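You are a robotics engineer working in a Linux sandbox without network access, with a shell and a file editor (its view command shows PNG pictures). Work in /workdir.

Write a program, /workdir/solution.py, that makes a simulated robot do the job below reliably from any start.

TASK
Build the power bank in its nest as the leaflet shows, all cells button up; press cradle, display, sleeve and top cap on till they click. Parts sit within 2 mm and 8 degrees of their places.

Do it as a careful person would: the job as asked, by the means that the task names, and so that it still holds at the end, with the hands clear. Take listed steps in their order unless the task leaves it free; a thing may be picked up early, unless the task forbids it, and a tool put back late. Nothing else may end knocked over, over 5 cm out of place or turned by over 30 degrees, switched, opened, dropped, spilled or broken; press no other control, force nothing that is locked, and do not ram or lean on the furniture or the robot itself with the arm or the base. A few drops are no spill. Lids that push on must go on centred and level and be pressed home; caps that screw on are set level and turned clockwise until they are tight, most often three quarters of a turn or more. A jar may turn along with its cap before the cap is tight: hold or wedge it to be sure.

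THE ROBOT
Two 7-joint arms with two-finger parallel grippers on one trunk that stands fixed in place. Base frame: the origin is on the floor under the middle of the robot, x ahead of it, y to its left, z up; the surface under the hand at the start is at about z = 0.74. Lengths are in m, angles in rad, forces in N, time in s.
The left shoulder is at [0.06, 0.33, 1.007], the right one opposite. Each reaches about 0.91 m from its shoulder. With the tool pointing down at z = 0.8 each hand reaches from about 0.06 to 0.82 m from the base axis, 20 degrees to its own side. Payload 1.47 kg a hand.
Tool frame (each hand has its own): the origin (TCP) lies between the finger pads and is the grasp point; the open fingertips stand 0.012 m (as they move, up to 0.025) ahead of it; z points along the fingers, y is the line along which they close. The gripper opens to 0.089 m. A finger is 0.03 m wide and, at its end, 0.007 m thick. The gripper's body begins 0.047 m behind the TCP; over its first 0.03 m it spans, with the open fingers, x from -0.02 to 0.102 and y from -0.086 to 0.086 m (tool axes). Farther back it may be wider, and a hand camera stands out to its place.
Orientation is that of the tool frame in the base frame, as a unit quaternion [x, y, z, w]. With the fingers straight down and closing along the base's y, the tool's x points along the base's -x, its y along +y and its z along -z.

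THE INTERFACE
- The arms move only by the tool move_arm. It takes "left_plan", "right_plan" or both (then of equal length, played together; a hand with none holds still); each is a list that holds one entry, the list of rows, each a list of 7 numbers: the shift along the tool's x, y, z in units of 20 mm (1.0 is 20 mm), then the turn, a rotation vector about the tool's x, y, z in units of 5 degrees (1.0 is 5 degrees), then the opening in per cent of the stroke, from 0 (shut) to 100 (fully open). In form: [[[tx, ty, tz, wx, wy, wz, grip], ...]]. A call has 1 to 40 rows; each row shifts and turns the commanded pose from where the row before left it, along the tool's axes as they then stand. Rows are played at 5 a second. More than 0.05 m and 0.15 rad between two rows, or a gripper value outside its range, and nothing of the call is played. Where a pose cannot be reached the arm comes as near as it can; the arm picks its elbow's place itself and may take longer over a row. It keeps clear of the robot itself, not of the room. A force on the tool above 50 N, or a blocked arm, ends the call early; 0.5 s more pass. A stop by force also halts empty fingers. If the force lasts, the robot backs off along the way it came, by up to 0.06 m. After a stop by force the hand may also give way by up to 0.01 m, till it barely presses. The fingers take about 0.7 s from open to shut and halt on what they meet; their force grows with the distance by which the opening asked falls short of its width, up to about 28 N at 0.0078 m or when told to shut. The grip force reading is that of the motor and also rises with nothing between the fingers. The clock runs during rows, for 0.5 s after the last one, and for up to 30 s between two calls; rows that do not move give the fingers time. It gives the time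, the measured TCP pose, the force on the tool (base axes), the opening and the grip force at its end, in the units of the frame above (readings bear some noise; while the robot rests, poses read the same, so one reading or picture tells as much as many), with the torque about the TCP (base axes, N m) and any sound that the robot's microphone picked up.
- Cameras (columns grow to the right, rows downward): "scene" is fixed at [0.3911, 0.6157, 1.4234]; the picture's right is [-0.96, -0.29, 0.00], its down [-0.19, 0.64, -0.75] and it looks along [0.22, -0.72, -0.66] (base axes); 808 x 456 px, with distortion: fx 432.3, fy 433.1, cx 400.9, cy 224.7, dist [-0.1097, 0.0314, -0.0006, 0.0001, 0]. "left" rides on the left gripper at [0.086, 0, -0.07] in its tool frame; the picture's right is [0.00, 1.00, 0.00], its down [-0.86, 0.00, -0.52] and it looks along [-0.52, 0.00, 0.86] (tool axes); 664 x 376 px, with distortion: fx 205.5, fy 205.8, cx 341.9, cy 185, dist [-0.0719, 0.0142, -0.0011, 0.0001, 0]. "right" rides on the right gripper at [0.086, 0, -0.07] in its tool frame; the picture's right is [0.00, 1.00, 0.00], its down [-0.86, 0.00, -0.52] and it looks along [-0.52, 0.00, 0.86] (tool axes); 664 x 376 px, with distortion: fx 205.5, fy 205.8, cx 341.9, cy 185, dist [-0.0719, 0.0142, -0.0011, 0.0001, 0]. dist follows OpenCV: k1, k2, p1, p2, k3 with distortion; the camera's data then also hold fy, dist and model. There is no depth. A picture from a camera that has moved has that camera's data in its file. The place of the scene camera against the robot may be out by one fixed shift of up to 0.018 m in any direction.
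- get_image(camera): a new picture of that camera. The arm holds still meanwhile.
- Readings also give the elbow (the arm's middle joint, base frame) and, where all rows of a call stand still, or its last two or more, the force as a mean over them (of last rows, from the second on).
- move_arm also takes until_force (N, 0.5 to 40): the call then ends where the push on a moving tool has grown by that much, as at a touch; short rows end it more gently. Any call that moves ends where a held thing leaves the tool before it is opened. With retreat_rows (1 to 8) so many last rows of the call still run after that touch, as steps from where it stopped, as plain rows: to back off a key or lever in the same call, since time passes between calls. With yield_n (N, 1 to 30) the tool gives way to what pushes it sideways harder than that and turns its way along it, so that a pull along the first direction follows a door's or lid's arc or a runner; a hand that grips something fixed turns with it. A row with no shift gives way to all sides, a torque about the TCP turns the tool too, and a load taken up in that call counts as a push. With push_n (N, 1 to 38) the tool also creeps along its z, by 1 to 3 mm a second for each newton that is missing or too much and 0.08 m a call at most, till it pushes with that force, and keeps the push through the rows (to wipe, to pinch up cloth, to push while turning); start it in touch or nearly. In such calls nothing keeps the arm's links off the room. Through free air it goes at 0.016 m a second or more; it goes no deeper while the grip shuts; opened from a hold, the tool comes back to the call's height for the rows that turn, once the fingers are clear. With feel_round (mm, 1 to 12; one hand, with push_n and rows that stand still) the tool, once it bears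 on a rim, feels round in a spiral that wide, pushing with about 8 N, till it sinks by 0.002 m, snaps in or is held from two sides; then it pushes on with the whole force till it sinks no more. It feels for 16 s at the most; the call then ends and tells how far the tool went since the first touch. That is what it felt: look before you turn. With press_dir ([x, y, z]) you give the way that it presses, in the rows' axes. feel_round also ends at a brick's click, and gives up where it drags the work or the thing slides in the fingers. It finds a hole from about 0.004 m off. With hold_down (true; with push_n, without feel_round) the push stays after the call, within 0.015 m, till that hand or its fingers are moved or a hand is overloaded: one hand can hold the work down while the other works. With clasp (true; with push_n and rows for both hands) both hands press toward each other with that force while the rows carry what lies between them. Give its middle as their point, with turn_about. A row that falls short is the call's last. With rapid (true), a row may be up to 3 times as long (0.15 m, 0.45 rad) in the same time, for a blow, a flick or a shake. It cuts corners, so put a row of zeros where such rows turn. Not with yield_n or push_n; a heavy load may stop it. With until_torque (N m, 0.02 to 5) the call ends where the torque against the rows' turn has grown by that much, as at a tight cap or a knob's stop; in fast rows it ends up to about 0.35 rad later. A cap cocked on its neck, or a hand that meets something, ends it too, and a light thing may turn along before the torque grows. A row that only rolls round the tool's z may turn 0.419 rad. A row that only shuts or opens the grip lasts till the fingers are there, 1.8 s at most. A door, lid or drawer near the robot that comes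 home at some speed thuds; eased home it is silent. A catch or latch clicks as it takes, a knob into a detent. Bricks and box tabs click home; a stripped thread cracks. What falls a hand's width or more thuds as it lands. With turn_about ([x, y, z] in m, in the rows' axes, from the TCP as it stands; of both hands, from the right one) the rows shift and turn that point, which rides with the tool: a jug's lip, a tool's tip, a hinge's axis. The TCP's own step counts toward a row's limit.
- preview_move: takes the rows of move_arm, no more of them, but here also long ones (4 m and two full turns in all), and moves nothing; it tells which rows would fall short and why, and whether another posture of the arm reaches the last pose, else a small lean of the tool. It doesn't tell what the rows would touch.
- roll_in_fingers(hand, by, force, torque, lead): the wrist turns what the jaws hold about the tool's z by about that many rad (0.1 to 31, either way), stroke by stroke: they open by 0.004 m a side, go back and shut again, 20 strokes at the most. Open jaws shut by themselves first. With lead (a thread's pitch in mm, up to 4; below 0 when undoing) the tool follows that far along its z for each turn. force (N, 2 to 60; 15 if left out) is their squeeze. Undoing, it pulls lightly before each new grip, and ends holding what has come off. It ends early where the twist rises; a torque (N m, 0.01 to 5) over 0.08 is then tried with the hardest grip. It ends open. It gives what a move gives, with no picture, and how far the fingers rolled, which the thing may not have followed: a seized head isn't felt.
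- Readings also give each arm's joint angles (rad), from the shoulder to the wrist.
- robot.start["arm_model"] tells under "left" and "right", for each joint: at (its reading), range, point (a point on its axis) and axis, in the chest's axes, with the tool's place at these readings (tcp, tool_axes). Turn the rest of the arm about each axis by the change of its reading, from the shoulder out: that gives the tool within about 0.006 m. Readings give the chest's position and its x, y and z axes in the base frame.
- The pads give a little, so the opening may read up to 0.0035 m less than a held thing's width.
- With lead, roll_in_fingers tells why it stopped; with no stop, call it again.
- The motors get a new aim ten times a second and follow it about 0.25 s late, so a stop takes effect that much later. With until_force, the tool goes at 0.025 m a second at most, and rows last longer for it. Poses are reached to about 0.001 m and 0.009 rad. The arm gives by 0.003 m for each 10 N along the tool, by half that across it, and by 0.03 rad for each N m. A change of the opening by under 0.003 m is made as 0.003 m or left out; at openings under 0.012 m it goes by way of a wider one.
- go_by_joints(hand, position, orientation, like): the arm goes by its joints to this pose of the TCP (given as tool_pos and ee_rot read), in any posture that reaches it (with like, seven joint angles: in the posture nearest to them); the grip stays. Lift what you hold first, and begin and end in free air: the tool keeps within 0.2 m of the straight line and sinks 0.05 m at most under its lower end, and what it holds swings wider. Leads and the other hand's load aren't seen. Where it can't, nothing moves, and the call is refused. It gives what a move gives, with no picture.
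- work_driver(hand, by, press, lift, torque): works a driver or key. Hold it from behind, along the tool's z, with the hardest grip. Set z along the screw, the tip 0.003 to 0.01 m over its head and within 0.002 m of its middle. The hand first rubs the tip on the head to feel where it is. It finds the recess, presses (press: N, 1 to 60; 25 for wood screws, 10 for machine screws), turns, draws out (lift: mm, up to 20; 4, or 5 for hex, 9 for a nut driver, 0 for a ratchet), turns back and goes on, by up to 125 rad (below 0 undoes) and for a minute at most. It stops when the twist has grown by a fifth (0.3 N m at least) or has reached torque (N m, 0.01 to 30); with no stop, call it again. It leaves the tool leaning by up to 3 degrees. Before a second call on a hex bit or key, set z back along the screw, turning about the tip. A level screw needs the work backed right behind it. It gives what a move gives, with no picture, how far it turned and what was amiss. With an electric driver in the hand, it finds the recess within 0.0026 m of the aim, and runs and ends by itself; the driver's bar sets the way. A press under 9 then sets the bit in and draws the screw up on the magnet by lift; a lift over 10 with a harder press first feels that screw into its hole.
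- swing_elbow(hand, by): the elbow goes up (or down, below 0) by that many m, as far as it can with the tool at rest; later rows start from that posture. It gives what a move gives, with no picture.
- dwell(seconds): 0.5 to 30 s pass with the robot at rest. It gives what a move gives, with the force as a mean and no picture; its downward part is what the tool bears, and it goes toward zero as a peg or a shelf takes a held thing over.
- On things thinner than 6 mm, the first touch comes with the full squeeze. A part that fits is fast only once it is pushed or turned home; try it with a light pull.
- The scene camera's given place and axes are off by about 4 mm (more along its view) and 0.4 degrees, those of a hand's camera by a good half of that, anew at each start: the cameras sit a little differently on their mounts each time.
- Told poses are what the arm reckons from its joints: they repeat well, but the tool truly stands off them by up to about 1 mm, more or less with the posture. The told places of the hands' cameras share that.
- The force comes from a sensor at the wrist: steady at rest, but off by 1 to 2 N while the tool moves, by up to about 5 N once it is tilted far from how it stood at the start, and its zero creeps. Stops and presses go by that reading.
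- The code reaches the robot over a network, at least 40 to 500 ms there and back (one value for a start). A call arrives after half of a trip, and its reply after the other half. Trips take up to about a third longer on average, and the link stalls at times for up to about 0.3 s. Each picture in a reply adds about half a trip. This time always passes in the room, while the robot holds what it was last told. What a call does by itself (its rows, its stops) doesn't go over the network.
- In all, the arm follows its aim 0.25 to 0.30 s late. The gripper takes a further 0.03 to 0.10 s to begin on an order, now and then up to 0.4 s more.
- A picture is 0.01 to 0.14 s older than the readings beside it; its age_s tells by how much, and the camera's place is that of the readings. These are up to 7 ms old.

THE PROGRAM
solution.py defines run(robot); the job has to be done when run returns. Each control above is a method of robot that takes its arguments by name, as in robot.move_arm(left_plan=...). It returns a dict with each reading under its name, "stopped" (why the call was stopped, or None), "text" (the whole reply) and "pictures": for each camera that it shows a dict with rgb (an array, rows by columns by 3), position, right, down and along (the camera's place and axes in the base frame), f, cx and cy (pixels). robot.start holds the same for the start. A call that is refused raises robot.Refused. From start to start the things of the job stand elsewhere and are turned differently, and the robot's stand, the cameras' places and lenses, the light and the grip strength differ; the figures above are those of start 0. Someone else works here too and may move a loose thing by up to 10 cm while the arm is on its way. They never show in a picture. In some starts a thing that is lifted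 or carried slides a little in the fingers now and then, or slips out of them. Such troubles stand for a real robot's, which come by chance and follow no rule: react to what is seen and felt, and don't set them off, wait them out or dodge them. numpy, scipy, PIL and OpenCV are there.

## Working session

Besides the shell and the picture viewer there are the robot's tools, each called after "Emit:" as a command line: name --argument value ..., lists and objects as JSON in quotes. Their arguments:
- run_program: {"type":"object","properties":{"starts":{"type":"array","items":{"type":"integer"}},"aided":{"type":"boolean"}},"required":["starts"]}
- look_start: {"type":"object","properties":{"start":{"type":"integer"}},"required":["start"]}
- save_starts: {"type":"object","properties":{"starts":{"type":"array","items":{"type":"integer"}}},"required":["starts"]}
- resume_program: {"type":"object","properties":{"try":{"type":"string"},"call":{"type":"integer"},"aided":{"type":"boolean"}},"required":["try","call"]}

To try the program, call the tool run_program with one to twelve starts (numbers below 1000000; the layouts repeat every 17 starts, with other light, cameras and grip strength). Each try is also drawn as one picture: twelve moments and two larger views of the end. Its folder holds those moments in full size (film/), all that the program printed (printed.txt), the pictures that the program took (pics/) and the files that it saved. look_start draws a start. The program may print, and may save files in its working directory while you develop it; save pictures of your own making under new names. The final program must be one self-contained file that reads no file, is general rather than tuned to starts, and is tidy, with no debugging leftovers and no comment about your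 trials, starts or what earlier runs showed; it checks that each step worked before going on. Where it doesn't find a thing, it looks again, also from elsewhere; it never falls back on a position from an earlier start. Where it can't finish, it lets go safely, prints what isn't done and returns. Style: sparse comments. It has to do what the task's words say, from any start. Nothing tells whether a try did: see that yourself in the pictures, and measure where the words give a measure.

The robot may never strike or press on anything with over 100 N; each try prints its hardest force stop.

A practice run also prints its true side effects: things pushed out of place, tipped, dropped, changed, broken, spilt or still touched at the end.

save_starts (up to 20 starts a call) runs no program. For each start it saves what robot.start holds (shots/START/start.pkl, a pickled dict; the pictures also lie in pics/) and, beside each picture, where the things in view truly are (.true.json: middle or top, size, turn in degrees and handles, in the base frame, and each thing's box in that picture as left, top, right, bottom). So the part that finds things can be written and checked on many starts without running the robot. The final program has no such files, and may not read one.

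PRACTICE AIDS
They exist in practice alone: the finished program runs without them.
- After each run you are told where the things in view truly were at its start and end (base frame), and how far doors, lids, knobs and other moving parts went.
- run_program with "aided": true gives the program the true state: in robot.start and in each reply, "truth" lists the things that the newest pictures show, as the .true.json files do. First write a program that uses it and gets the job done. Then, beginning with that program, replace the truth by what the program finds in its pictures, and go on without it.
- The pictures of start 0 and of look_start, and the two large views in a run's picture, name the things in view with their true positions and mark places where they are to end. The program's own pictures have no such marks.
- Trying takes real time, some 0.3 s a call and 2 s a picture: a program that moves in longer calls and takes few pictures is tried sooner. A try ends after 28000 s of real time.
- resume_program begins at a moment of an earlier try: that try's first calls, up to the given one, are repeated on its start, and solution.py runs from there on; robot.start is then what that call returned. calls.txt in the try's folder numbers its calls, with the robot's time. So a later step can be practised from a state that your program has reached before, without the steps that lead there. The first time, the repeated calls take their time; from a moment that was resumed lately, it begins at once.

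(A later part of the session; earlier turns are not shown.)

```bash
cd /workdir; sed -n 1,330p src/h_build.py
```

```text
# ---------------------------------------------------------------- the job

# In mm: the place in the frame of the support, the heights above it at which the part meets a rim, the height under
# which it is surely in, and the height from which it may be let slide home.
Step = collections.namedtuple('Step', 'kind support place rims seated drop')
STEPS = [Step(PLATE, BASE, (0, 0, 9.8), (3.5,), 3.05, 2.8),
         Step(CRADLE, BASE, (0, 0, 9.8), (4,), 2.4, 0),
         *[Step(CELL, BASE, (x, y, 12.6), (65, 25), 19, 15) for x, y in SITES],
         Step(SPACER, BASE, (0, 0, 68.8), (9,), 2, 0),
         *[Step(BAR, SPACER, (0, y, 8.8), (11, 2), 1, 0) for y in (PITCH / 2, -PITCH / 2)],
         Step(BOARD, SPACER, (0, 0, 16.7), (3,), 1.4, 0),
         Step(DISPLAY, BOARD, (6, 0, 1.7), (2.5,), 2.2, 0),
         Step(BUTTON, BOARD, (28.9, 0, 1.7), (2.5,), 1.1, 0),
         Step(SLEEVE, SPACER, (0, 0, -59), (79, 28), 4, 0),
         Step(CAP, SPACER, (0, 0, 19), (4,), 3, 0)]
CLICKING = (CRADLE, DISPLAY, SLEEVE, CAP)
# Places (x, y to the hand's own side) and pitches from which each hand looks over the table, in two rounds.
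OUTLOOKS = (((0.42, 0.3, -10), (0.66, 0.3, -15), (0.66, 0.1, -15), (0.42, 0.1, -10)),
            ((0.34, 0.22, 0), (0.52, 0.38, -10), (0.68, 0.2, -25), (0.54, 0.18, -10), (0.54, 0.02, -10)))


class Builder:
    def __init__(self, robot):
        self.arms = [Arm(robot, 'left'), Arm(robot, 'right')]
        self.bench, self.nest, self.handled, self.stack, self.parked = None, None, None, [], set()

    @property
    def clicked(self):
        return any(arm.clicks for arm in self.arms)

    def loose(self, kind):
        return [thing for thing in self.bench.all(kind) if thing not in self.stack]

    def seat(self, step):
        support, = (thing for thing in self.stack if thing.kind is step.support)
        return support.T @ pose(np.multiply(step.place, MM))

    # ---- moving about

    def clear_of_all(self, arm, tool):
        points = gripper_corners(tool, 0.0)
        if arm.load:
            points = np.r_[points, apply(tool @ arm.held, arm.load.kind.shape.corners)]
        ceiling = self.bench.ceiling(arm.load) if self.stack else 0.83
        return raised(tool, max(0, ceiling - points[:, 2].min()))

    def travel(self, arm, tool, jaws=None):
        """Goes over everything to this pose, or to as far above it as is safe."""
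        self.park(self.arms[arm is self.arms[0]])
        self.parked.discard(arm)
        self.fly(arm, tool, jaws)

    def park(self, arm):
        if arm not in self.parked:
            self.fly(arm, downward((0.27, 0.42 * arm.side, 1.02), 100 * arm.side), None)
            self.parked.add(arm)

    def fly(self, arm, tool, jaws):
        start, end = self.clear_of_all(arm, arm.aim), self.clear_of_all(arm, tool)
        near = norm(rotvec(inv(start) @ end)) < 0.3 and norm(end[:3, 3] - start[:3, 3]) < 0.12
        if near and arm.sure and abs(arm.joints[2]) < 0.15:
            return arm.go(start, start, end, jaws=jaws)
        joints, first, sag = arm.chain.solve(end, 0.015), arm.chain.solve(start, 0.015), 0
        if joints is None:
            raise Trouble('a pose is out of reach')
        if first is not None:
            way = [arm.chain.forward(first + share * (joints - first))[0] for share in np.linspace(0, 1, 9)]
            sag = max(0, max(self.clear_of_all(arm, T)[2, 3] - T[2, 3] for T in way) - 0.005)
        if start[2, 3] + sag > arm.aim[2, 3] + 0.003:
            arm.go(raised(start, sag))
        arm.by_joints(raised(end, sag), joints)
        arm.go(end, jaws=jaws)

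    def hover(self, arm, tool, point, distance, jaws=None):
        """Goes to a pose turned like the tool from which the camera looks steeply down on the point."""
        for slant, height in ((0.35, 1), (0.7, 1), (1.0, 1), (1.0, 0.8), (0.0, 1), (0.0, 0.8)):
            ray = unit(slant * (tool @ CAMERA)[:3, 2] + (1 - slant) * tool[:3, 2])
            view = pose(point - height * distance * ray - (tool @ CAMERA)[:3, 3]) @ tool
            view[:3, 3] += ray / min(ray[2], -0.6) * (self.clear_of_all(arm, view)[2, 3] - view[2, 3])
            view = self.clear_of_all(arm, view)
            leaflet = apply(self.bench.leaflet.T, dots(LEAFLET))
            if arm.chain.solve(view) is not None and clearance(view, STROKE, leaflet) > 0.015 and self.bench.has_room_for(view):
                return self.travel(arm, view, jaws)
        self.travel(arm, tool, jaws)

    # ---- looking

    def survey(self, outlooks):
        pictures = {}
        for arm in sorted(self.arms, key=lambda arm: arm in self.parked):
            for x, y, pitch in outlooks:
                self.travel(arm, downward((x, y * arm.side, 0.92), 180, pitch), None if arm.jaws == STROKE else STROKE)
                pictures[arm.look()] = arm
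        return pictures

    def calibrate(self, arm, pictures, nest_views=()):
        """Finds how the camera sits on its mount, from the open fingers and from opposite views of the nest."""
        fingers = []
        for picture in pictures:
            whole, picture.hand = picture.hand, apply(picture.tool, Shape(linkage_faces(picture.opening)).quads)
            match = fit(Shape(finger_faces(picture.opening)), picture.tool, [picture], (4, 4, 4, 0.3, 0.3, 0.3))
            fingers.append(offsets(CAMERA @ inv(picture.frame) @ match.T))
            picture.hand = whole
        fingers = twist(np.median(fingers, 0) * UNITS)
        seen = [CAMERA @ inv(picture.frame) @ self.observe(self.nest, [picture], (3, 3, 3, 1, 1, 1)).T
                for picture in nest_views]

        def misfit(x):
            error = twist(x * UNITS)
            nests = [picture.tool @ error @ T for picture, T in zip(nest_views, seen)]
            return np.concatenate([x / (3, 3, 3, 0.2, 0.2, 0.2),
                                   offsets(error @ fingers) / (0.12, 0.04, 0.15, 0.12, 0.3, 0.1),
                                   *(offsets(inv(a) @ b) / (0.15, 0.15, 1, 0.4, 0.4, 1)
                                     for a, b in zip(nests, nests[1:]))])

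        arm.mount = twist(least_squares(misfit, np.zeros(6)).x * UNITS) @ CAMERA
        log('calibrate', arm.hand, offsets(arm.mount @ inv(CAMERA)), quiet=True)
        for picture in (*pictures, *nest_views):
            picture.frame = picture.tool @ arm.mount

    def get_ready(self):
        """Calibrates the cameras and finds the nest and all the parts."""
        for arm in self.arms:
            arm.raise_elbow()
        pictures = self.survey(OUTLOOKS[0])
        own = {arm: [picture for picture in pictures if pictures[picture] is arm] for arm in self.arms}
        for arm in self.arms:
            self.calibrate(arm, own[arm])
        pictures = list(pictures)
        self.bench = Bench(pictures)
        for kind in KINDS:
            self.bench.search(kind, pictures)
        self.find_missing(pictures[:], {})
        if NEST in self.bench.missing():
            raise Trouble('the nest is not to be seen')
        self.nest, = self.bench.all(NEST)
        self.nest.T = self.nest.T @ spin('z', 180 * (self.nest.T[1, 0] > 0))
        for i, arm in enumerate(sorted(self.arms, key=lambda arm: arm in self.parked)):
            views = []
            for yaw in (90, 270):
                self.travel(arm, arm.chain.within_reach(downward(self.nest.T[:3, 3] + 0.11 * UP, yaw) @ shift(-0.05)))
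                views.append(arm.look())
            self.calibrate(arm, own[arm], views)
            seen = levelled(self.observe(self.nest, views, (3, 3, 3, 0, 0, 1)).T)
            log('nest', arm.hand, seen[:3, 3] / MM, round(yaw_of(seen), 2))
            self.nest.T = self.nest.T if i else seen
            arm.rebase(self.nest.T[:3, 3] - seen[:3, 3])
        self.bench.table = self.nest.T[2, 3] - MAT
        for thing in self.bench.things:
            thing.T = self.bench.settled(thing.kind, thing.T)
        self.bench.stands = [Thing(STANDS[kind], thing.T) for kind in STANDS for thing in self.bench.all(kind)]
        self.stack = [Thing(BASE, self.nest.T)]
        self.bench.things += self.stack
        self.bench.at_first = [Thing(thing.kind, thing.T) for thing in self.bench.things]

    def hunt(self, kind, pictures, hunches):
        """Looks from two sides at the likeliest place for a missing thing; tells whether it is there."""
        guess, bench = self.bench.likeliest(kind, pictures, hunches), self.bench
        if not guess:
            return False
        arm = self.arms[int(guess.middle[1] < 0)]
        point = np.clip(guess.top + 0.06 * UP, (0.3, -0.4, 0), (bench.leaflet.T[0, 3] - 0.04, 0.4, 1))
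        for yaw in (90, 270):
            self.travel(arm, arm.chain.within_reach(self.clear_of_all(arm, downward(point, yaw))), STROKE)
            pictures.append(arm.look())
        match = bench.examine(kind, [guess.T], bench.views(pictures), tumbled=True)
        level = bench.grounded(kind, match.T)
        askew = offsets(inv(level) @ match.T) / np.repeat([1, 8 if kind.small else 1], 3)
        thing = Thing(kind, level if norm(askew) < 1.8 + 0.4 * kind.small else match.T)
        thing.take_after(hunches)
        found = match.score > kind.good - 0.08 and not bench.is_taken(thing)
        log('HUNT', kind.name, found, round(float(match.score), 2), guess.middle / MM, round(tilt_of(guess.T)), thing.middle / MM, round(tilt_of(thing.T), 1))
        (bench.things if found else bench.decoys).append(thing if found else guess)
        return found

    def find_missing(self, pictures, hunches):
        for tries in range(3):
            if tries == 1 and self.bench.missing():
                pictures += self.survey(OUTLOOKS[1])
            for kind in self.bench.missing():
                while kind in self.bench.missing() and self.hunt(kind, pictures, hunches.get(kind, [])):
                    pass

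    def review(self, step):
        """Empties the hands and finds the loose things anew."""
        self.put_aside()
        pictures, bench, hunches = list(self.survey(OUTLOOKS[0])), self.bench, collections.defaultdict(list)
        bench.follow(self.nest, pictures)
        loose = [thing for thing in bench.things if thing not in (self.nest, *self.stack)]
        bench.things = [self.nest, *self.stack]
        views = bench.views(pictures)
        for thing in loose:
            if not thing.lost and thing is not self.handled:
                bench.confirm(thing, views)
        for thing in [thing for thing in loose if thing not in bench.things]:
            hunches[thing.kind] += [thing.T, bench.grounded(thing.kind, thing.T)]
        if step.kind in bench.missing():
            seated = Thing(step.kind, self.seat(step))
            seated.take_after(hunches[step.kind])
            bench.confirm(seated, views)
            hunches[step.kind].append(raised(seated.T, step.rims[-1] * MM))
        self.find_missing(pictures, hunches)

    def observe(self, thing, pictures, leeway, starts=(), pivot=None):
        near = [other for other in self.bench.things if other is not thing and norm(other.middle - thing.middle) < 0.16]
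        starts = starts or [thing.T]
        matches = [fit(thing.kind.shape, T, pictures, leeway, cover=quads_of(near), pivot=pivot) for T in starts]
        for match, T in zip(matches, starts):
            match.T = match.T @ spin('z', 0 if thing.kind.period else -yaw_of(inv(T) @ match.T))
            match.score -= 0.02 * (T is not starts[0]) + 0.1 * any(2 * match.contrast < m.contrast for m in matches)
        return best_of(matches)

    def recognise(self, thing, pictures, flat):
        """Fits a loose thing, which may lie otherwise than was thought."""
        kind = thing.kind
        starts = [kind.turned(thing.T, turn) for turn in LOOK_ALIKES.get(kind, ())]
        starts = [thing.T] + [self.bench.grounded(kind, T) if flat else T for T in starts]
        if kind.small:
            nudges = np.diag([2.5, 2.5, 3, 15, 15, 0] * UNITS)[:2 if flat else 5]
            starts += [pose(thing.middle) @ twist(nudge) @ pose(-thing.middle) @ thing.T for nudge in (*nudges, *-nudges)]
        leeway = (4, 4, 0.2, 0, 0, 30 if kind is BUTTON else 5) if flat else (4, 4, 2.5, 6, 6, 6)
        match = self.observe(thing, pictures, leeway, starts)
        if match.score < 0.8 * kind.good:
            starts = [shift(x, y) @ T for x, y in circle(0, 0, 0.007, 5) for T in starts]
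            match = best_of([match, self.observe(thing, pictures, (4, 4, 1, 4, 4, 10), starts)])
        turn = rotvec(inv(thing.T) @ match.T)
        if kind.small and not flat and 0.15 < norm(turn) < 0.3:  # so small a thing's lean is not seen well
            match.T = kind.turned(match.T, twist(np.r_[0, 0, 0, -turn / 2]))
        return match

    def sight(self, thing, grasp):
        """Looks closely at a loose thing; gives the pictures if it lies as the grasp was planned for."""
        arm, kind, before = grasp.arm, thing.kind, thing.T
        self.hover(arm, thing.T @ grasp.hold, thing.top, 0.12, grasp.opening)
        pictures, flat = [arm.look()], self.bench.lies_flat(kind, thing.T)
        if not flat or tilt_of(arm.aim) < 150:
            self.travel(arm, thing.T @ grasp.hold)
            pictures.append(arm.look())
        match = self.recognise(thing, pictures, flat)
        log('sight', kind.name, round(float(match.score), 2), offsets(inv(before) @ match.T), apply(match.T, kind.shape.middle) / MM, tilt_of(match.T).round(1), len(pictures))
        doubted = sum(norm(decoy.middle - thing.middle) < 0.008 for decoy in self.bench.decoys)
        if match.score < (0.7 - 0.15 * doubted) * kind.good:
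            self.bench.decoys.append(thing)
            raise Trouble(f'the {kind.name} is not where it was seen')
        thing.T, thing.score = self.bench.settled(kind, match.T) if flat else levelled(match.T), match.score
        return pictures if still_suits(grasp, before, thing.T) else None

    def check_ends(self, thing, match):
        if match.reversed:
            thing.turn_over()
            for arm in self.arms:
                if arm.load is thing:
                    arm.take(thing, inv(arm.T) @ thing.T)
            raise Trouble(f'the {thing.kind.name} is the other way round')

    def check_load(self, arm, picture):
        """Corrects the pose of what the hand holds, which may have slid down or swung in the fingers."""
        thing, tool = arm.load, picture.tool
        plumb = spin('y', np.degrees(np.arctan2(-tool[2, 0], -tool[2, 2])))
        thing.T, pads = tool @ arm.held, tool @ shift(z=tip_ahead(arm.opening) - 4 * MM) @ plumb
        matches = []
        for sink, swing in itertools.product((0, 0.5, 4.5, 9), (0.6, 8)):
            start = pads @ shift(z=sink * MM) @ inv(pads) @ thing.T
            match = self.observe(thing, [picture], (0.5, 0.25, 5 if sink else 0.15, 1, swing, 0.3), [start], pads)
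            risen = (inv(pads) @ match.T @ inv(tool @ arm.taken) @ pads)[2, 3] < -0.5 * MM
            out = apply(inv(tool) @ match.T, thing.kind.shape.corners)[:, 2].min() > tip_ahead(arm.opening) - MM
            match.score -= 0.025 * (swing > 1) + (1 if risen or out else 0.022 + 0.007 * sink) * (sink > 0)
            matches.append(match)
        log('in hand', thing.kind.name, np.array([m.score for m in matches]), (['', 'SWUNG'] + 3 * ['SLID', 'SLIDSWUNG'])[matches.index(best_of(matches))], offsets(inv(pads) @ best_of(matches).T @ inv(thing.T) @ pads))
        thing.T = best_of(matches).T
        arm.held = inv(tool) @ thing.T

    def track(self, step, pictures):
        """Corrects where the step's support stands, with all that is on it."""
        upper = self.stack[[thing.kind for thing in self.stack].index(step.support):]
        T = upper[0].T
        others = [thing for thing in self.bench.things if thing not in upper and norm(thing.middle - T[:3, 3]) < 0.25]
        match = fit(merged(upper, T), T, pictures, (2, 2, 0.2, 0, 0, 1), cover=quads_of(others), rounds=6)
        log('track', step.support.name, round(float(match.score), 2), offsets(inv(T) @ match.T)[[0, 1, 2, 5]], offsets(inv(self.nest.T) @ match.T)[[0, 1, 5]])
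        if match.score < 0.15 or norm((match.T - self.nest.T)[:2, 3]) > 4 * MM:
            raise Trouble(f'the {step.support.name} is not to be seen in the nest')
        correction = shift(*match.T[:2, 3], T[2, 3]) @ spin('z', yaw_of(match.T)) @ inv(T)
        for thing in upper:
            thing.T = correction @ thing.T

    def inspect(self, arm, step, thing):
        """Looks at a part that was let go, if need be from above too; tells whether it is in its place. The button
        always gets both looks, since from one side it may seem to stand when it has toppled."""
        kind = thing.kind
        pictures, top, left = [arm.look()] * (kind is BUTTON), shift(z=kind.size[2]), thing.T
        for heights in ((0,), (0, 4, 10, 16, 22))[len(pictures):]:
            thing.T = self.seat(step)
            if pictures:
                self.hover(arm, arm.aim, thing.top, 0.1 if kind.small else 0.13)
            pictures.append(arm.look())
            if kind is not CAP:
                self.track(step, pictures)
            seat = self.seat(step)
            starts = [raised(seat, h * MM) for h in heights] + [left] * (len(pictures) > 1)
            match = self.observe(thing, pictures, (1, 1, 1.5, 3, 3, 3), starts)
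            if kind is BUTTON:
                starts = [kind.turned(seat, spin('z', yaw) @ spin('y', 70)) for yaw in range(0, 360, 45)]
                toppled = self.observe(thing, pictures, (1.5, 1.5, 2, 15, 15, 20), starts)
                log('toppled', round(float(match.score), 2), round(float(toppled.score), 2), round(tilt_of(toppled.T)))
                match = toppled if toppled.score > match.score and 30 < tilt_of(toppled.T) < 150 else match
            thing.T, error = match.T, offsets(inv(seat @ top) @ match.T @ top)
            thing.score = self.bench.novelty(thing, pictures) * (not match.reversed)
            log('inspect', kind.name, round(float(match.score), 2), error, round(thing.score, 2))
            low = -1.8 < error[2] < (2.3 if kind is BOARD else min(step.seated, 1.8))
            if low and max(norm(error[:2]), norm(error[3:]) / 3) < 1.8 and thing.score > kind.good / 4:
                return True
        self.check_ends(thing, match)
        if thing.score < kind.good / 4:
            raise Trouble(f'the {kind.name} is not to be seen in its place')
        return False

    # ---- handling

    def grip(self, thing, grasp):
        """Shuts the jaws if they have got round the thing; tells whether they hold it."""
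        arm, tool = grasp.arm, thing.T @ grasp.hold
        if norm(offsets(inv(tool) @ arm.T)[[0, 2]]) > 2:
            log('NOT REACHED', offsets(inv(tool) @ arm.T)[:3], arm.force)
            return False
        arm.move(jaws=grasp.width - 0.009)
        log('gripped', round(arm.opening / MM, 1), offsets(inv(tool) @ arm.T)[:3], arm.force)
        if abs(arm.opening - grasp.width) > 1.3 * MM + 0.01 * grasp.width:
            return False
```

```bash
cd /workdir; sed -n 331,650p src/h_build.py
```

```text
        miss = offsets(inv(tool) @ arm.T) * (1, 0, 1, 0, 1, 0)
        arm.take(thing, inv(grasp.hold @ twist(miss * UNITS)))
        return True

    def pick(self, thing, grasp, pictures):
        """Takes hold of a thing and lifts it a little; tells whether it came free."""
        arm, kind = grasp.arm, thing.kind
        away = backed_off(thing.T @ grasp.hold, grasp.opening, kind, thing.T)
        above = self.clear_of_all(arm, away)
        arm.go(above, above, away)
        last = arm.look()
        match = self.observe(thing, [last], (2, 2, 0.2, 0.5, 0.5, 3))
        log('last look', round(float(match.score), 2), offsets(inv(thing.T) @ match.T))
        unsure = match.reversed or kind.small and not self.bench.lies_flat(kind, thing.T)
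        if unsure or norm(apply(match.T, kind.shape.middle) - thing.middle) > 1.2 * MM:
            both = self.recognise(thing, [*pictures, last], flat=False)
            log('BOTH', round(float(both.score), 2), offsets(inv(thing.T) @ both.T))
            again = self.observe(thing, [last], (0.5,) * 6, [both.T])
            log('AGAIN', round(float(again.score), 2), offsets(inv(both.T) @ again.T))
            if both.score > 0.4 * (thing.score + max(match.score, 0.7 * thing.score)) and again.score > 0.45 * thing.score:
                before, thing.T, match = thing.T, levelled(both.T), both
                if not still_suits(grasp, before, thing.T):
                    return False
                arm.go(away := backed_off(thing.T @ grasp.hold, grasp.opening, kind, thing.T))
        if match.score < 0.45 * thing.score or norm(apply(match.T, kind.shape.middle) - thing.middle) > 3 * MM:
            raise Trouble(f'the {kind.name} has moved')
        tool = thing.T @ grasp.hold
        if arm.move(tool, stride=0.004, until_force=5):
            arm.trim(tool[2, 3])
        if not self.grip(thing, grasp):
            self.bench.failed.append(tool)
            arm.go(away, jaws=grasp.opening)
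            raise Trouble(f'the {kind.name} was missed')
        if arm.force[2] > 2.5 or arm.move(raised(arm.aim, 0.008), stride=0.004, until_force=5):
            return True
        if thing.stuck and arm.ease_out():
            return True
        log('STUCK', arm.force)
        thing.stuck += 1
        arm.move(tool)
        self.release(arm, grasp.opening - grasp.width)
        return False

    def release(self, arm, gap):
        thing, arm.load = arm.load, None
        thing.T = arm.T @ arm.held
        away = backed_off(arm.aim, arm.opening + gap, thing.kind, thing.T)
        arm.go(away, self.clear_of_all(arm, away), jaws=arm.opening + gap, stride=0.02)

    def set_down(self, arm, goal):
        thing = arm.load
        self.travel(arm, goal @ inv(arm.held))
        self.check_load(arm, arm.look())
        tool = goal @ inv(arm.held)
        spare = gripper_corners(tool, arm.opening)[:, 2].min() - self.bench.table - MAT - 0.5 * MM
        low = raised(tool, -(min(spare, 0.004) if thing.kind.small else 0.004))
        arm.go(self.clear_of_all(arm, tool), raised(low, 0.019))
        arm.move(low, stride=1.2 * MM, until_force=2)
        log('set down', offsets(inv(tool) @ arm.T)[:3], arm.force)
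        self.release(arm, 0.011)
        thing.T = goal

    def hand_over(self, first, second):
        """Passes a thing from one hand to the other."""
        giver, taker, thing = first.arm, second.arm, first.arm.load
        self.travel(giver, first.goal @ inv(giver.held))
        self.check_load(giver, giver.look())
        self.parked.discard(taker)
        self.fly(taker, thing.T @ second.hold @ STANDOFF, second.opening)
        pictures, pads = [], giver.T @ shift(z=tip_ahead(giver.opening) - 4 * MM)
        for back in (0.05, 0):
            pictures.append(taker.look())
            pictures[-1].hand = np.concatenate([pictures[-1].hand, hand_quads(giver.T, giver.opening)])
            match = self.observe(thing, pictures, (2, 1.5, 2, 1.5, 4, 1.5), pivot=pads)
            log('offered', round(float(match.score), 2), offsets(inv(thing.T @ second.hold) @ match.T @ second.hold), taker.force)
            if match.score > 0.5 * thing.kind.good:
                thing.T = match.T
            tool = thing.T @ second.hold
            if back:
                self.check_ends(thing, match)
                taker.go(tool @ shift(z=-back))
        taken = taker.move(tool, stride=0.004, until_force=5) and self.grip(thing, second)
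        log('taken', taken, taker.stopped, taker.force)
        empty = giver if taken else taker
        empty.load = None
        empty.go(empty.aim @ shift(z=-0.09), jaws=(first if taken else second).opening, stride=0.015)
        if not taken:
            raise Trouble(f'the {thing.kind.name} was missed')
        match = self.observe(thing, [taker.look()], (0.7, 0.25, 0.7, 1, 2, 0.5), [taker.T @ taker.held], taker.T)
        log('received', round(float(match.score), 2), offsets(inv(taker.T) @ match.T @ inv(taker.held)))
        taker.take(thing, inv(taker.T) @ match.T)

    def put_aside(self):
        for arm in [arm for arm in self.arms if arm.load]:
            planner, hold = Planner(self.bench, [arm], arm.load, arm.T @ arm.held), inv(arm.held)
            hanging = (arm.T if tilt_of(arm.T) > 125 else spin('y', 180)) @ arm.held
            places = planner.free_stands() + planner.free_places(levelled(pose(R=hanging[:3, :3]), 60))
            costs = [min(planner.strain(arm, T, hold), 100) + 20 * (i >= len(planner.free_stands()))
                     + min(planner.crowding(raised(T, 4 * MM), hold, arm.width + 0.006, MM), 50)
                     for i, T in enumerate(places)]
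            self.set_down(arm, places[np.argmin(costs)])

    def lower(self, arm, step, home):
        """Lowers the part to its place, feeling for the way at a rim; tells how many mm it stayed above it."""
        def height(T):
            return (T[2, 3] - home[2, 3]) / MM

        points, end = Planner(self.bench, self.arms, arm.load).points, -4
        if step.kind is CELL:
            end = next((h for h in range(2, step.drop)
                        if clearance(raised(home, h * MM), arm.opening + 0.004, points) > 1.5 * MM), step.drop)
        for _ in step.rims:
            heights = [height(arm.aim)]
            while heights[-1] > end:
                near = any(-4 < heights[-1] - rim < 5 for rim in (*step.rims, 0))
                heights.append(max(end, heights[-1] - (1.3 if near else 4.5)))
            arm.move(*(raised(home, h * MM) for h in heights), until_force=3)
            log('lower', (arm.T[:3, 3] - home[:3, 3]) / MM, arm.force)
            before = height(arm.T)
            if before < step.seated or self.clicked and step.kind in CLICKING:
                break
            arm.feel()
            log('FEEL', (arm.T[:3, 3] - home[:3, 3]) / MM, arm.force, arm.stopped[28:70])
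            if height(arm.T) < step.seated + 0.3 or height(arm.T) > before - 1.5:
                break
            home = raised(arm.aim, -height(arm.aim) * MM)
        return height(arm.T)

    def insert(self, arm, step, turn):
        """Brings the held part into its place, or so near to it that it can be pressed in."""
        def home():
            return self.seat(step) @ turn @ inv(arm.held)

        kind, start = step.kind, (step.rims[0] + 4) * MM
        for tries, (x, y) in enumerate([(0, 0)] + circle(0, 0, 0.8 * MM, 3)):
            top = np.r_[self.seat(step)[:2, 3], max(thing.top[2] for thing in self.stack)]
            self.hover(arm, home(), top, 0.14)
            picture = arm.look()
            self.check_load(arm, picture)
            self.track(step, [picture])
            above = self.clear_of_all(arm, raised(home(), start))
            arm.go(above, above, raised(home(), start))
            if kind is not CAP:
                self.check_load(arm, arm.look())
            aim = shift(x, y) @ home()
            height = self.lower(arm, step, aim)
            astray = norm((arm.T - aim)[:2, 3]) > 3 * MM and kind not in (CELL, BAR, SLEEVE)
            if height < (4 if kind is BAR else step.seated + (2 if tries == 3 else 0.3)) and not astray:
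                if kind in CLICKING and kind is not CAP and height < step.seated + 0.3 and not self.clicked:
                    arm.push(19 if kind is SLEEVE else 36, aim[2, 3] - 3 * MM)
                return
            arm.go(raised(arm.aim, 3 * MM), raised(aim, (height + 3) * MM), raised(aim, start), stride=0.004)
        raise Trouble(f'the {kind.name} does not go in')

    def across(self, arm, point):
        """The pose at this point that has the fingers down and closing across the power bank."""
        return downward(point, yaw_of(self.stack[-1].T) + 90 + 90 * arm.side)

    def press(self, arm, step, thing):
        """Presses a part home with the fingertips, rubbing it in if it lies on a rim; tells whether it got there."""
        kind = step.kind
        height = {PLATE: 0.0031, SPACER: 0.0104}.get(kind, kind.size[2])
        tool = self.across(arm, np.r_[thing.top[:2], self.seat(step)[2, 3] + height + tip_ahead(0)])
        self.travel(arm, tool, 0.0)
        arm.move(raised(tool, -0.004), stride=2 * MM, until_force=3)
        log('TOUCH', (arm.T[:3, 3] - tool[:3, 3]) / MM, arm.force)

        def gap():
            return (arm.T[2, 3] - tool[2, 3]) / MM

        if (step.seated + 0.3 if kind in CLICKING else 1.3) < gap() < step.rims[-1] + 2:
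            arm.feel()
            log('RUB', (arm.T[:3, 3] - tool[:3, 3]) / MM, arm.force, arm.stopped[28:70])
        if kind in CLICKING:
            if -1.5 < gap() < step.seated + 1 and not self.clicked:
                arm.push(38, tool[2, 3] - 3 * MM)
            return self.clicked
        if kind in (CELL, SPACER) and 1.3 < gap() < step.seated + 3:
            arm.push(20, tool[2, 3])
        return abs(gap()) < 1.3

    def press_sleeve(self, arm, step, sleeve):
        """Presses with the roots of the fingers. The sleeve latches only one way up and looks the same both ways,
        so without a click it is drawn off again as a thing that stands on its head."""
        sleeve.T = self.seat(step)
        tool = self.across(arm, sleeve.top - 0.038 * UP)
        self.travel(arm, tool, 0.058)
        arm.go(tool, stride=0.005, until_force=5)
        arm.move(jaws=0.038)
        gripped = abs(arm.opening - SLEEVE.size[1]) < 3.5 * MM
        if gripped:
            arm.push(38, tool[2, 3] - 6 * MM)
        arm.go(tool, raised(tool, 0.041), jaws=0.054, stride=0.012)
        if gripped and not self.clicked:
            arm.move(jaws=0.038)
            log('REGRIP', round(arm.opening / MM, 1), arm.force)
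            sleeve.turn_over()
            arm.take(sleeve, inv(arm.T) @ sleeve.T)
        arm.go(raised(tool, 0.126), stride=0.004 if arm.load else 0.02)
        return self.clicked

    # ---- the steps

    def route(self, step, thing):
        """The grasps that bring a part to its place or else to a better place, and whether it is the former."""
        goals = [self.seat(step) @ spin('z', yaw) for yaw in range(0, 360, step.kind.period or 45)]
        planner, drop = Planner(self.bench, self.arms, thing), step.drop * MM
        if any(arm.load for arm in self.arms):
            return planner.relay(goals, drop), True
        direct = planner.best(goals, drop) if tilt_of(thing.T) < 50 else []
        if cost_of(direct) < 10:
            return direct, True
        places = planner.free_stands() or planner.free_places(np.eye(4))
        detour = planner.lay(places)
        then = detour and Planner(self.bench, self.arms, thing, detour[0].goal).best(goals, drop)
        if direct and cost_of(direct) < cost_of(then) + 6:
            return direct, True
        if then and (direct or cost_of(detour) < 22):
            return detour, False
        long = step.kind in (CELL, SLEEVE)
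        relay = planner.relay(goals, drop) if long else planner.relay(places[:24:2] if places[4:] else places)
        if cost_of(relay) < cost_of(detour) + cost_of(then):
            return relay, long
        return detour or planner.shuffle(), False

    def plan(self, step):
        """The handiest part for this step, with its route."""
        def awkward(thing):
            distance = norm((thing.middle - self.nest.middle)[:2])
            return thing.stuck, distance < 0.04 and tilt_of(thing.T) < 5, tilt_of(thing.T) > 20 and distance > 0.07, distance

        for thing in sorted(self.loose(step.kind), key=awkward):
            grasps, direct = self.route(step, thing)
            if grasps:
                return thing, grasps, direct
        raise Trouble(f'the {step.kind.name} ' + ('cannot be taken hold of' if self.loose(step.kind) else 'is not to be seen'))

    def finish(self, arm, step, thing):
        """Checks a part that was let go at its place and presses it if need be; tells whether it is home."""
        kind = step.kind
        seen = (kind not in CLICKING or kind is CAP and not self.clicked) and self.inspect(arm, step, thing)
        done, seat = self.clicked if kind in CLICKING else seen, self.seat(step)
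        error = offsets(inv(seat) @ thing.T) * (1, 1, 0, 0, 0, 1) * (done and kind in (PLATE, SPACER, BAR, BOARD))
        centred = norm(thing.middle[:2] - seat[:2, 3]) < (2.2 if kind is CAP else 3.5) * MM
        if not done and centred and kind not in (BOARD, BUTTON):
            done = (self.press_sleeve if kind is SLEEVE else self.press)(arm, step, thing)
        if done:
            thing.T = seat @ twist(error * UNITS)
            self.stack.append(thing)
        return done

    def advance(self, step):
        """One go at a step; tells whether the part is in its place by now."""
        for thing in self.loose(step.kind):
            error = inv(self.seat(step)) @ thing.T
            askew = max(tilt_of(error), abs(wrap(yaw_of(error), step.kind.period or 1)))
            if norm(error[:2, 3]) < 3.5 * MM and askew < 6 and error[2, 3] < (step.seated + 2) * MM:
                arm = min(self.arms, key=lambda arm: arm in self.parked)
                self.hover(arm, self.across(arm, thing.top), thing.top, 0.13)
                if self.finish(arm, step, thing):
                    return True
        thing, grasps, direct = self.plan(step)
        self.handled, first, arm, goal = thing, grasps[0], grasps[-1].arm, grasps[-1].goal
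        turn = inv(self.seat(step)) @ goal
        for grasp, T in zip(grasps, (thing.T, goal)): log('grasp', grasp.arm.hand, 'direct' if direct else 'STAGE', round(grasp.cost, 1), grasp.hold[:3, 3] / MM, round(180 - tilt_of(T @ grasp.hold)), round(grasp.width / MM))
        if not first.arm.load:
            pictures = self.sight(thing, first)
            if not pictures or not self.pick(thing, first, pictures):
                return False
        if len(grasps) > 1:
            self.hand_over(*grasps)
        if not direct:
            self.set_down(arm, goal)
            return False
        self.insert(arm, step, turn)
        self.release(arm, 0.004)
        done = self.finish(arm, step, thing)
        if not done and step.kind is not SLEEVE:
            raise Trouble(f'the {step.kind.name} is not home')
        return done

    def build(self):
        """Works through the steps, looking over the table again after each mishap."""
        mishaps, goes, in_doubt = 0, 0, False
        while len(self.stack) <= len(STEPS) and mishaps < 8 and goes < 24:
            goes += 1
            try:
                if not self.stack:
                    self.get_ready()
                step = STEPS[len(self.stack) - 1]
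                if in_doubt:
                    self.review(step)
                in_doubt = False
                log.save(self)
                if self.advance(step):
                    mishaps = goes = self.arms[0].clicks = self.arms[1].clicks = 0
            except Trouble as trouble:
                print(f'{trouble}; looking again')
                log('TROUBLE', trouble)
                mishaps, in_doubt = mishaps + 1, True


def run(robot):
    builder = Builder(robot)
    for action in (builder.build, builder.put_aside, *(functools.partial(builder.park, arm) for arm in builder.arms)):
        try:
            action()
        except Exception as error:
            log.trace()
            print(f'stopped: {error!r}')
    left = [step.kind.name for step in STEPS[max(len(builder.stack) - 1, 0):]]
    print('not done: ' + ', '.join(left) if left else 'the power bank is built')
```

```bash
cd /workdir; cat src/e_arm.py; cat dev/mk.sh; cat dev/hdr.py
```

```text
# ---------------------------------------------------------------- one arm

CAMERA = shift(0.086, 0, -0.07) @ spin('y', -31.13) @ spin('z', 90)
GIVE = 0.5 * MM  # for each newton


class Chain:
    """An arm's kinematics, solved with the elbow straight above the line from shoulder to wrist."""

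    def __init__(self, start, hand):
        model = start['arm_model'][hand]
        chest = pose(start['chest position'], np.array(start['chest axes']).T)
        self.zero, self.limits = np.array(model['at']), np.array(model['range'])
        self.points = apply(chest, model['point'])
        self.axes = np.array([unit(chest[:3, :3] @ axis) for axis in model['axis']])
        self.tool = chest @ pose(model['tcp'], np.array(model['tool_axes']).T)
        self.shoulder = self.points[0]

    def forward(self, joints):
        turns = Rotation.from_rotvec(self.axes * (joints - self.zero)[:, None]).as_matrix()
        T, points, axes = np.eye(4), [], []
        for turn, point, axis in zip(turns, self.points, self.axes):
            points.append(T[:3, :3] @ point + T[:3, 3])
            axes.append(T[:3, :3] @ axis)
            T = T @ pose(point - turn @ point, turn)
        return T @ self.tool, np.array(points), np.array(axes)

    def solve(self, T, stretch=0.0):
        """Joint angles for this tool pose, or None if it is not comfortably in reach."""
        wrist = T[:3, 3] - 0.247 * T[:3, 2] - self.shoulder
        if not 0.2 < norm(wrist) < 0.725 + stretch:
            return None
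        joints = np.array([np.arctan2(wrist[1], wrist[0]) * np.sign(self.axes[0, 2]), 0.2, 0, 1.9, 0, 1.1, 0])
        now, _, axes = self.forward(joints)
        joints[6] = np.radians(yaw_of(inv(now) @ T)) * np.sign(axes[6] @ now[:3, 2])
        free = [0, 1, 3, 4, 5, 6]
        for _ in range(30):
            now, points, axes = self.forward(joints)
            error = np.r_[T[:3, 3] - now[:3, 3], 0.3 * rotvec(T @ inv(now))]
            if norm(error) < 2e-4:
                joints[6] = wrap(joints[6], 2 * np.pi)
                room = min(*(joints - self.limits[:, 0]), *(self.limits[:, 1] - joints), 2.4 - abs(joints[4]),
                           joints[5] + 0.05, 10 * (0.66 - norm(points[5] - self.shoulder)))
                return joints if room > 0.2 - 10 * stretch else None
            jacobian = np.vstack([np.cross(axes, now[:3, 3] - points).T, 0.3 * axes.T])[:, free]
            step = jacobian.T @ np.linalg.solve(jacobian @ jacobian.T + 5e-5 * np.eye(6), error)
            joints[free] += step * min(1, 0.5 / np.abs(step).max())
        return None

    def within_reach(self, T):
        inward = unit((self.shoulder - T[:3, 3]) * (1, 1, 0))
        nearer = (pose(inward * way) @ T for way in np.arange(0, 0.1, 0.01))
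        return next((pulled for pulled in nearer if self.solve(raised(pulled, 0.01)) is not None), T)


class Arm:
    """`aim` is the pose that the robot was last told (a guess unless `sure`), `load` the thing in the hand, `held`
    its pose there (`taken` at first) and `bias` what makes this arm's readings agree with the other's."""

    def __init__(self, robot, hand):
        self.robot, self.hand = robot, hand
        self.side = 1 if hand == 'left' else -1
        self.chain = Chain(robot.start, hand)
        self.mount, self.bias = CAMERA, np.zeros(3)
        self.clicks, self.load, self.held, self.taken, self.width = 0, None, None, None, 0.0
        self.read(robot.start)
        self.aim, self.sure, self.jaws = self.T.copy(), False, min(self.opening, STROKE)

    def read(self, reply):
        hand = self.hand
        self.T = pose(self.bias + reply[hand + '_tool_pos'], Rotation.from_quat(reply[hand + '_ee_rot']).as_matrix())
        self.joints = np.array(reply[hand + '_joint angles'])
        self.force = np.array(reply[hand + '_contact_force'])
        self.opening = reply[hand + '_opening']
        self.stopped = reply['stopped'] or ''
        self.clicks += len(re.findall('click|snap', reply['text']))

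    def rebase(self, offset):
        self.bias, self.T, self.aim = self.bias + offset, pose(offset) @ self.T, pose(offset) @ self.aim

    def take(self, thing, held):
        self.load, self.held, self.taken, self.width = thing, held, held, self.opening

    def check_hold(self):
        if self.load and ('left the tool' in self.stopped or self.opening < max(0.4 * self.width, self.width - 0.006)):
            thing, self.load = self.load, None
            thing.T, thing.lost = self.T @ self.held, True
            raise Trouble(f'the {thing.kind.name} slipped out of the fingers')

    def play(self, poses, **options):
        """One call of move_arm through these poses; gives those that are left after a stop."""
        poses = [self.aim] + poses
        steps = [inv(a) @ b for a, b in zip(poses, poses[1:])]
        rows = [[*(s[:3, 3] / 0.02).tolist(), *(rotvec(s) / np.radians(5)).tolist(), 100 * self.jaws / STROKE]
                for s in steps]
        try:
            self.read(self.robot.move_arm(**{self.hand + '_plan': [np.round(rows, 6).tolist()]}, **options))
        except self.robot.Refused as refusal:
            raise Trouble(f'a move was refused: {refusal}') from None
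        row = re.search(r'row (\d+)', self.stopped)
        row = min(int(row[1]), len(rows)) if row else len(rows)
        self.aim, way = poses[row].copy(), poses[row][:3, 3] - poses[row - 1][:3, 3]
        if "row's line" in self.stopped:
            self.aim[:3, 3] += way * (way @ (self.T[:3, 3] - self.aim[:3, 3])) / (way @ way + 1e-14)
        lag = offsets(inv(self.aim) @ self.T)
        adrift = max(norm(lag[:3]) / 5, norm(lag[3:]) / 1.7) * (norm(self.force) < 2)
        if adrift > 3 and not options:
            self.stopped = self.stopped or 'a pose is out of reach'
        if 'push_n' in options:
            self.aim, self.sure = pose(-GIVE * self.force) @ self.T, False
        elif adrift > 1 or self.stopped and "row's line" not in self.stopped:
            self.aim, self.sure = self.T.copy(), False
        self.check_hold()
        return poses[row:]

    def move(self, *stations, jaws=None, stride=0.03, **options):
        """Sets the jaws, then goes straight from station to station; tells whether it got there."""
        poses = []
        if jaws is not None:
            self.jaws, poses = float(np.clip(jaws, 0, STROKE)), [self.aim] * 2
        for start, end in zip((self.aim, *stations), stations):
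            way, turn = end[:3, 3] - start[:3, 3], rotvec(inv(start) @ end)
            n = max(1, int(np.ceil(max(norm(way) / stride, norm(turn) / 0.12) - 1e-6)))
            poses += [pose(way * i / n) @ start @ twist(np.r_[0, 0, 0, turn * i / n]) for i in range(1, n + 1)]
        rest = self.play(poses[:40], **options) + poses[40:]
        if 'left the tool' in self.stopped or poses[40:] and not self.stopped:
            return self.move(*rest, stride=stride, **options)
        return not self.stopped

    def go(self, *stations, **options):
        if not self.move(*stations, **options):
            raise Trouble(f'the {self.hand} arm was stopped: {self.stopped}')

    def by_joints(self, T, joints, splits=2):
        """Goes by the joints; a way that the robot refuses is tried in two halves."""
        try:
            self.read(self.robot.go_by_joints(hand=self.hand, position=(T[:3, 3] - self.bias).tolist(),
                                              orientation=Rotation.from_matrix(T[:3, :3]).as_quat().tolist(),
                                              like=joints.tolist()))
        except self.robot.Refused:
            if not splits:
                return self.go(T)
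            halfway = (self.joints + joints) / 2
            between = self.chain.forward(halfway)[0]
            self.by_joints(raised(between, max(0, min(T[2, 3], self.T[2, 3]) - between[2, 3])), halfway, splits - 1)
            return self.by_joints(T, joints, splits - 1)
        self.sure = norm(T[:3, 3] - self.T[:3, 3]) < 3 * MM and not self.stopped
        self.aim = (T if self.sure else self.T).copy()
        self.check_hold()
        if self.stopped and 'left the tool' not in self.stopped:
            raise Trouble(f'the {self.hand} arm was stopped: {self.stopped}')

    def raise_elbow(self):
        with contextlib.suppress(self.robot.Refused):
            self.read(self.robot.swing_elbow(hand=self.hand, by=0.15))
        log('elbow', np.degrees(self.joints), self.stopped)

    def trim(self, height):
        """Corrects the small error with which a height was reached."""
        for _ in range(3):
            if 0.3 * MM < abs(height - self.T[2, 3]) < 2 * MM:
                self.move(raised(self.aim, 0.7 * (height - self.T[2, 3])))

    def feel(self):
        self.play([self.aim] * 2, push_n=4, feel_round=2.5, press_dir=(-self.aim[2, :3]).tolist())

    def push(self, force, floor):
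        """Presses down till a click, this force or this height, leaning against the way in which the arm gives."""
        clicks, idle = self.clicks, self.force.clip(-0.5, 0.5)
        out = unit((self.T[:3, 3] - self.chain.shoulder) * (1, 1, 0))
        lean = Rotation.from_rotvec(-0.004 * np.cross(out, UP)).as_matrix()
        for _ in range(12):
            way = -4 * (UP + 0.3 * out) + 0.25 * (self.force - idle) * (1, 1, 0)
            self.move(pose(self.aim[:3, 3] + way * MM, lean @ self.aim[:3, :3]))
            log('  push', (self.T[:3, 3] - (0, 0, floor)) / MM, round(180 - tilt_of(self.T), 1), self.force, self.clicks - clicks, self.stopped)
            if self.stopped or self.clicks > clicks or self.force[2] > force or self.T[2, 3] < floor:
                break
        self.move(self.T, stride=0.012)

    def ease_out(self):
        """Draws out a thing that sits tight by a light, steady pull; tells whether it came free."""
        start = self.T[2, 3]
        for waits in range(100):
            self.move(raised(self.aim, GIVE * np.clip(10.5 + self.force[2], -4, 10)), stride=2 * MM)
            log('  ease', round((self.T[2, 3] - start) / MM, 1), self.force, round(self.opening / MM, 1), quiet=waits % 4)
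            if waits and self.force[2] > -2.5:
                return True
            if not 0.1 * (waits - 10) < (self.T[2, 3] - start) / MM < 32:
                break
            self.read(self.robot.dwell(seconds=15))
        return False

    def look(self):
        data = self.robot.get_image(camera=self.hand)['pictures'][self.hand]
        axes = Rotation.from_matrix(np.array([data['right'], data['down'], data['along']]).T).as_matrix()
        return Picture(data, pose(self.T[:3, 3], axes @ CAMERA[:3, :3].T), self.mount, self.opening)
#!/bin/bash
# mk.sh ["run_startS:call ..."] [extra.py]
cd /workdir; cat src/*.py dev/hdr.py > solution.py
echo "STATE = '${1:-}'.split()" >> solution.py
[ -n "$2" ] && cat $2 >> solution.py
python3 -c "import solution" && rm -rf __pycache__


import sys, os, pickle, time, traceback
np.set_printoptions(precision=2, suppress=True, linewidth=250)
cv2.setNumThreads(1)
DEV = {}
class Rec:
    def __init__(s, robot):
        s._r = robot; s.start = robot.start; s.Refused = robot.Refused; s.n = 0; s.t = 0
        s.f = open('log.pkl', 'wb'); s._log('start', {}, robot.start)
    def _log(s, name, kw, r):
        d = {k: v for k, v in r.items() if k != 'pictures'}; s.t = r.get('t', s.t)
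        d['pictures'] = {c: {k: v for k, v in p.items() if k != 'rgb'} for c, p in r.get('pictures', {}).items()}
        pickle.dump((s.n, name, kw, d), s.f); s.f.flush()
        for l in r.get('text', '').split('\n'):
            if 'heard' in l and name != 'start': log('   >>>', l)
    def __getattr__(s, name):
        def f(**kw):
            try: r = getattr(s._r, name)(**kw)
            except s.Refused as e: log('   >>> REFUSED', name, e); raise
            s.n += 1; s._log(name, kw, r); return r
        return f
def log(*a, quiet=False):
    with open('quiet.txt' if quiet else 'dev.txt', 'a') as f: print('%4d %5.0f' % (DEV['r'].n, DEV['r'].t), *a, file=f)
    if a[0] == 'TROUBLE':
        DEV['troubles'] = DEV.get('troubles', 0) + 1
        if DEV['troubles'] >= DEV.get('max', 99): raise RuntimeError('enough')
def _save(b):
    ts = b.bench.things; d = lambda t: dict(vars(t), kind=t.kind.name)
    if not os.path.exists('first.pkl'): pickle.dump([dict(vars(p), light=np.round(255 * (p.light / 255) ** (1 / GAMMA)).astype(np.uint8)) for p in b.bench.first_pictures], open('first.pkl', 'wb'))
    pickle.dump(dict(call=DEV['r'].n, bench={k: v.T if k == 'leaflet' else [] if k == 'first_pictures' else [d(t) for t in v] if k in ('things', 'decoys', 'at_first') else [(next(q.name for q in STANDS if STANDS[q] is t.kind), t.T) for t in v] if k == 'stands' else v for k, v in vars(b.bench).items()}, stack=[ts.index(t) for t in b.stack],
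        arms=[dict(bias=a.bias, mount=a.mount, aim=a.aim, jaws=a.jaws, chain=vars(a.chain)) for a in b.arms], parked=[a in b.parked for a in b.arms]), open('state%d.pkl' % DEV['r'].n, 'wb'))
    log('== STEP', len(b.stack) - 1, STEPS[len(b.stack) - 1].kind.name, 'cpu', round(time.process_time()))
log.save = _save
log.trace = lambda: log(traceback.format_exc())
def restore(b, f):
    s = pickle.load(open(f, 'rb')); K = {k.name: k for k in (*KINDS, BASE)}
    def thing(d):
        t = Thing(K[d['kind']], d['T']); vars(t).update(dict(d, kind=t.kind)); return t
    b.bench = Bench.__new__(Bench); b.bench.failed = []; vars(b.bench).update(s['bench']); b.bench.leaflet = Thing(LEAFLET, b.bench.leaflet)
    b.bench.things, b.bench.decoys = [thing(d) for d in b.bench.things], [thing(d) for d in b.bench.decoys]
    b.bench.stands = [Thing(STANDS[K[x[0]]], x[1]) for x in b.bench.stands if isinstance(x, tuple)]
    folder = os.path.dirname(f); b.bench.first_pictures = []
    first = min((int(x[5:-4]), x) for x in os.listdir(folder) if x.startswith('state'))[1]
    b.bench.at_first = [thing(d) for d in s['bench'].get('at_first') or pickle.load(open(folder + '/' + first, 'rb'))['bench']['things']]
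    for d in pickle.load(open(folder + '/first.pkl', 'rb')):
        p = Picture.__new__(Picture); vars(p).update(dict(d, light=255 * (d['light'].astype(np.float32) / 255) ** GAMMA)); b.bench.first_pictures.append(p)
    b.stack = [b.bench.things[i] for i in s['stack']]; b.nest, = b.bench.all(NEST)
    for a, d, p in zip(b.arms, s['arms'], s['parked']):
        a.rebase(d['bias']); a.mount, a.aim, a.jaws = d['mount'], d['aim'], d['jaws']; vars(a.chain).update(d['chain'])
        if p: b.parked.add(a)
    DEV['r'].n = s['call']
_observe, _init, _run = Builder.observe, Builder.__init__, run
def observe(self, thing, pictures, *a, **k):
    m = _observe(self, thing, pictures, *a, **k); fr = sys._getframe(1)
    while fr.f_code.co_name.startswith('<'): fr = fr.f_back
    with open('obs.pkl', 'ab') as f: pickle.dump(dict(call=DEV['r'].n, kind=thing.kind.name, T0=thing.T, T=m.T, score=m.score, who=fr.f_code.co_name, mounts={a.hand: a.mount for a in self.arms}, others=[(t.kind.name, t.T) for t in self.bench.things if t is not thing]), f)
    return m
def init(self, robot):
    _init(self, robot)
    files = ['/workdir/runs/%s/state%s.pkl' % tuple(s.split(':')) for s in STATE]
    if STATE: restore(self, min(files, key=lambda f: sum(norm(a.T - d['aim']) for a, d in zip(self.arms, pickle.load(open(f, 'rb'))['arms']))))
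Builder.observe, Builder.__init__ = observe, init
def run(robot):
    if 'arm_model' not in robot.start: robot.start['arm_model'] = pickle.load(open('/workdir/shots/0/start.pkl', 'rb'))['arm_model']
    DEV['r'] = Rec.__new__(Rec); DEV['r'].__init__(robot)
    _run(DEV['r'])
    log('END cpu', round(time.process_time()))
```

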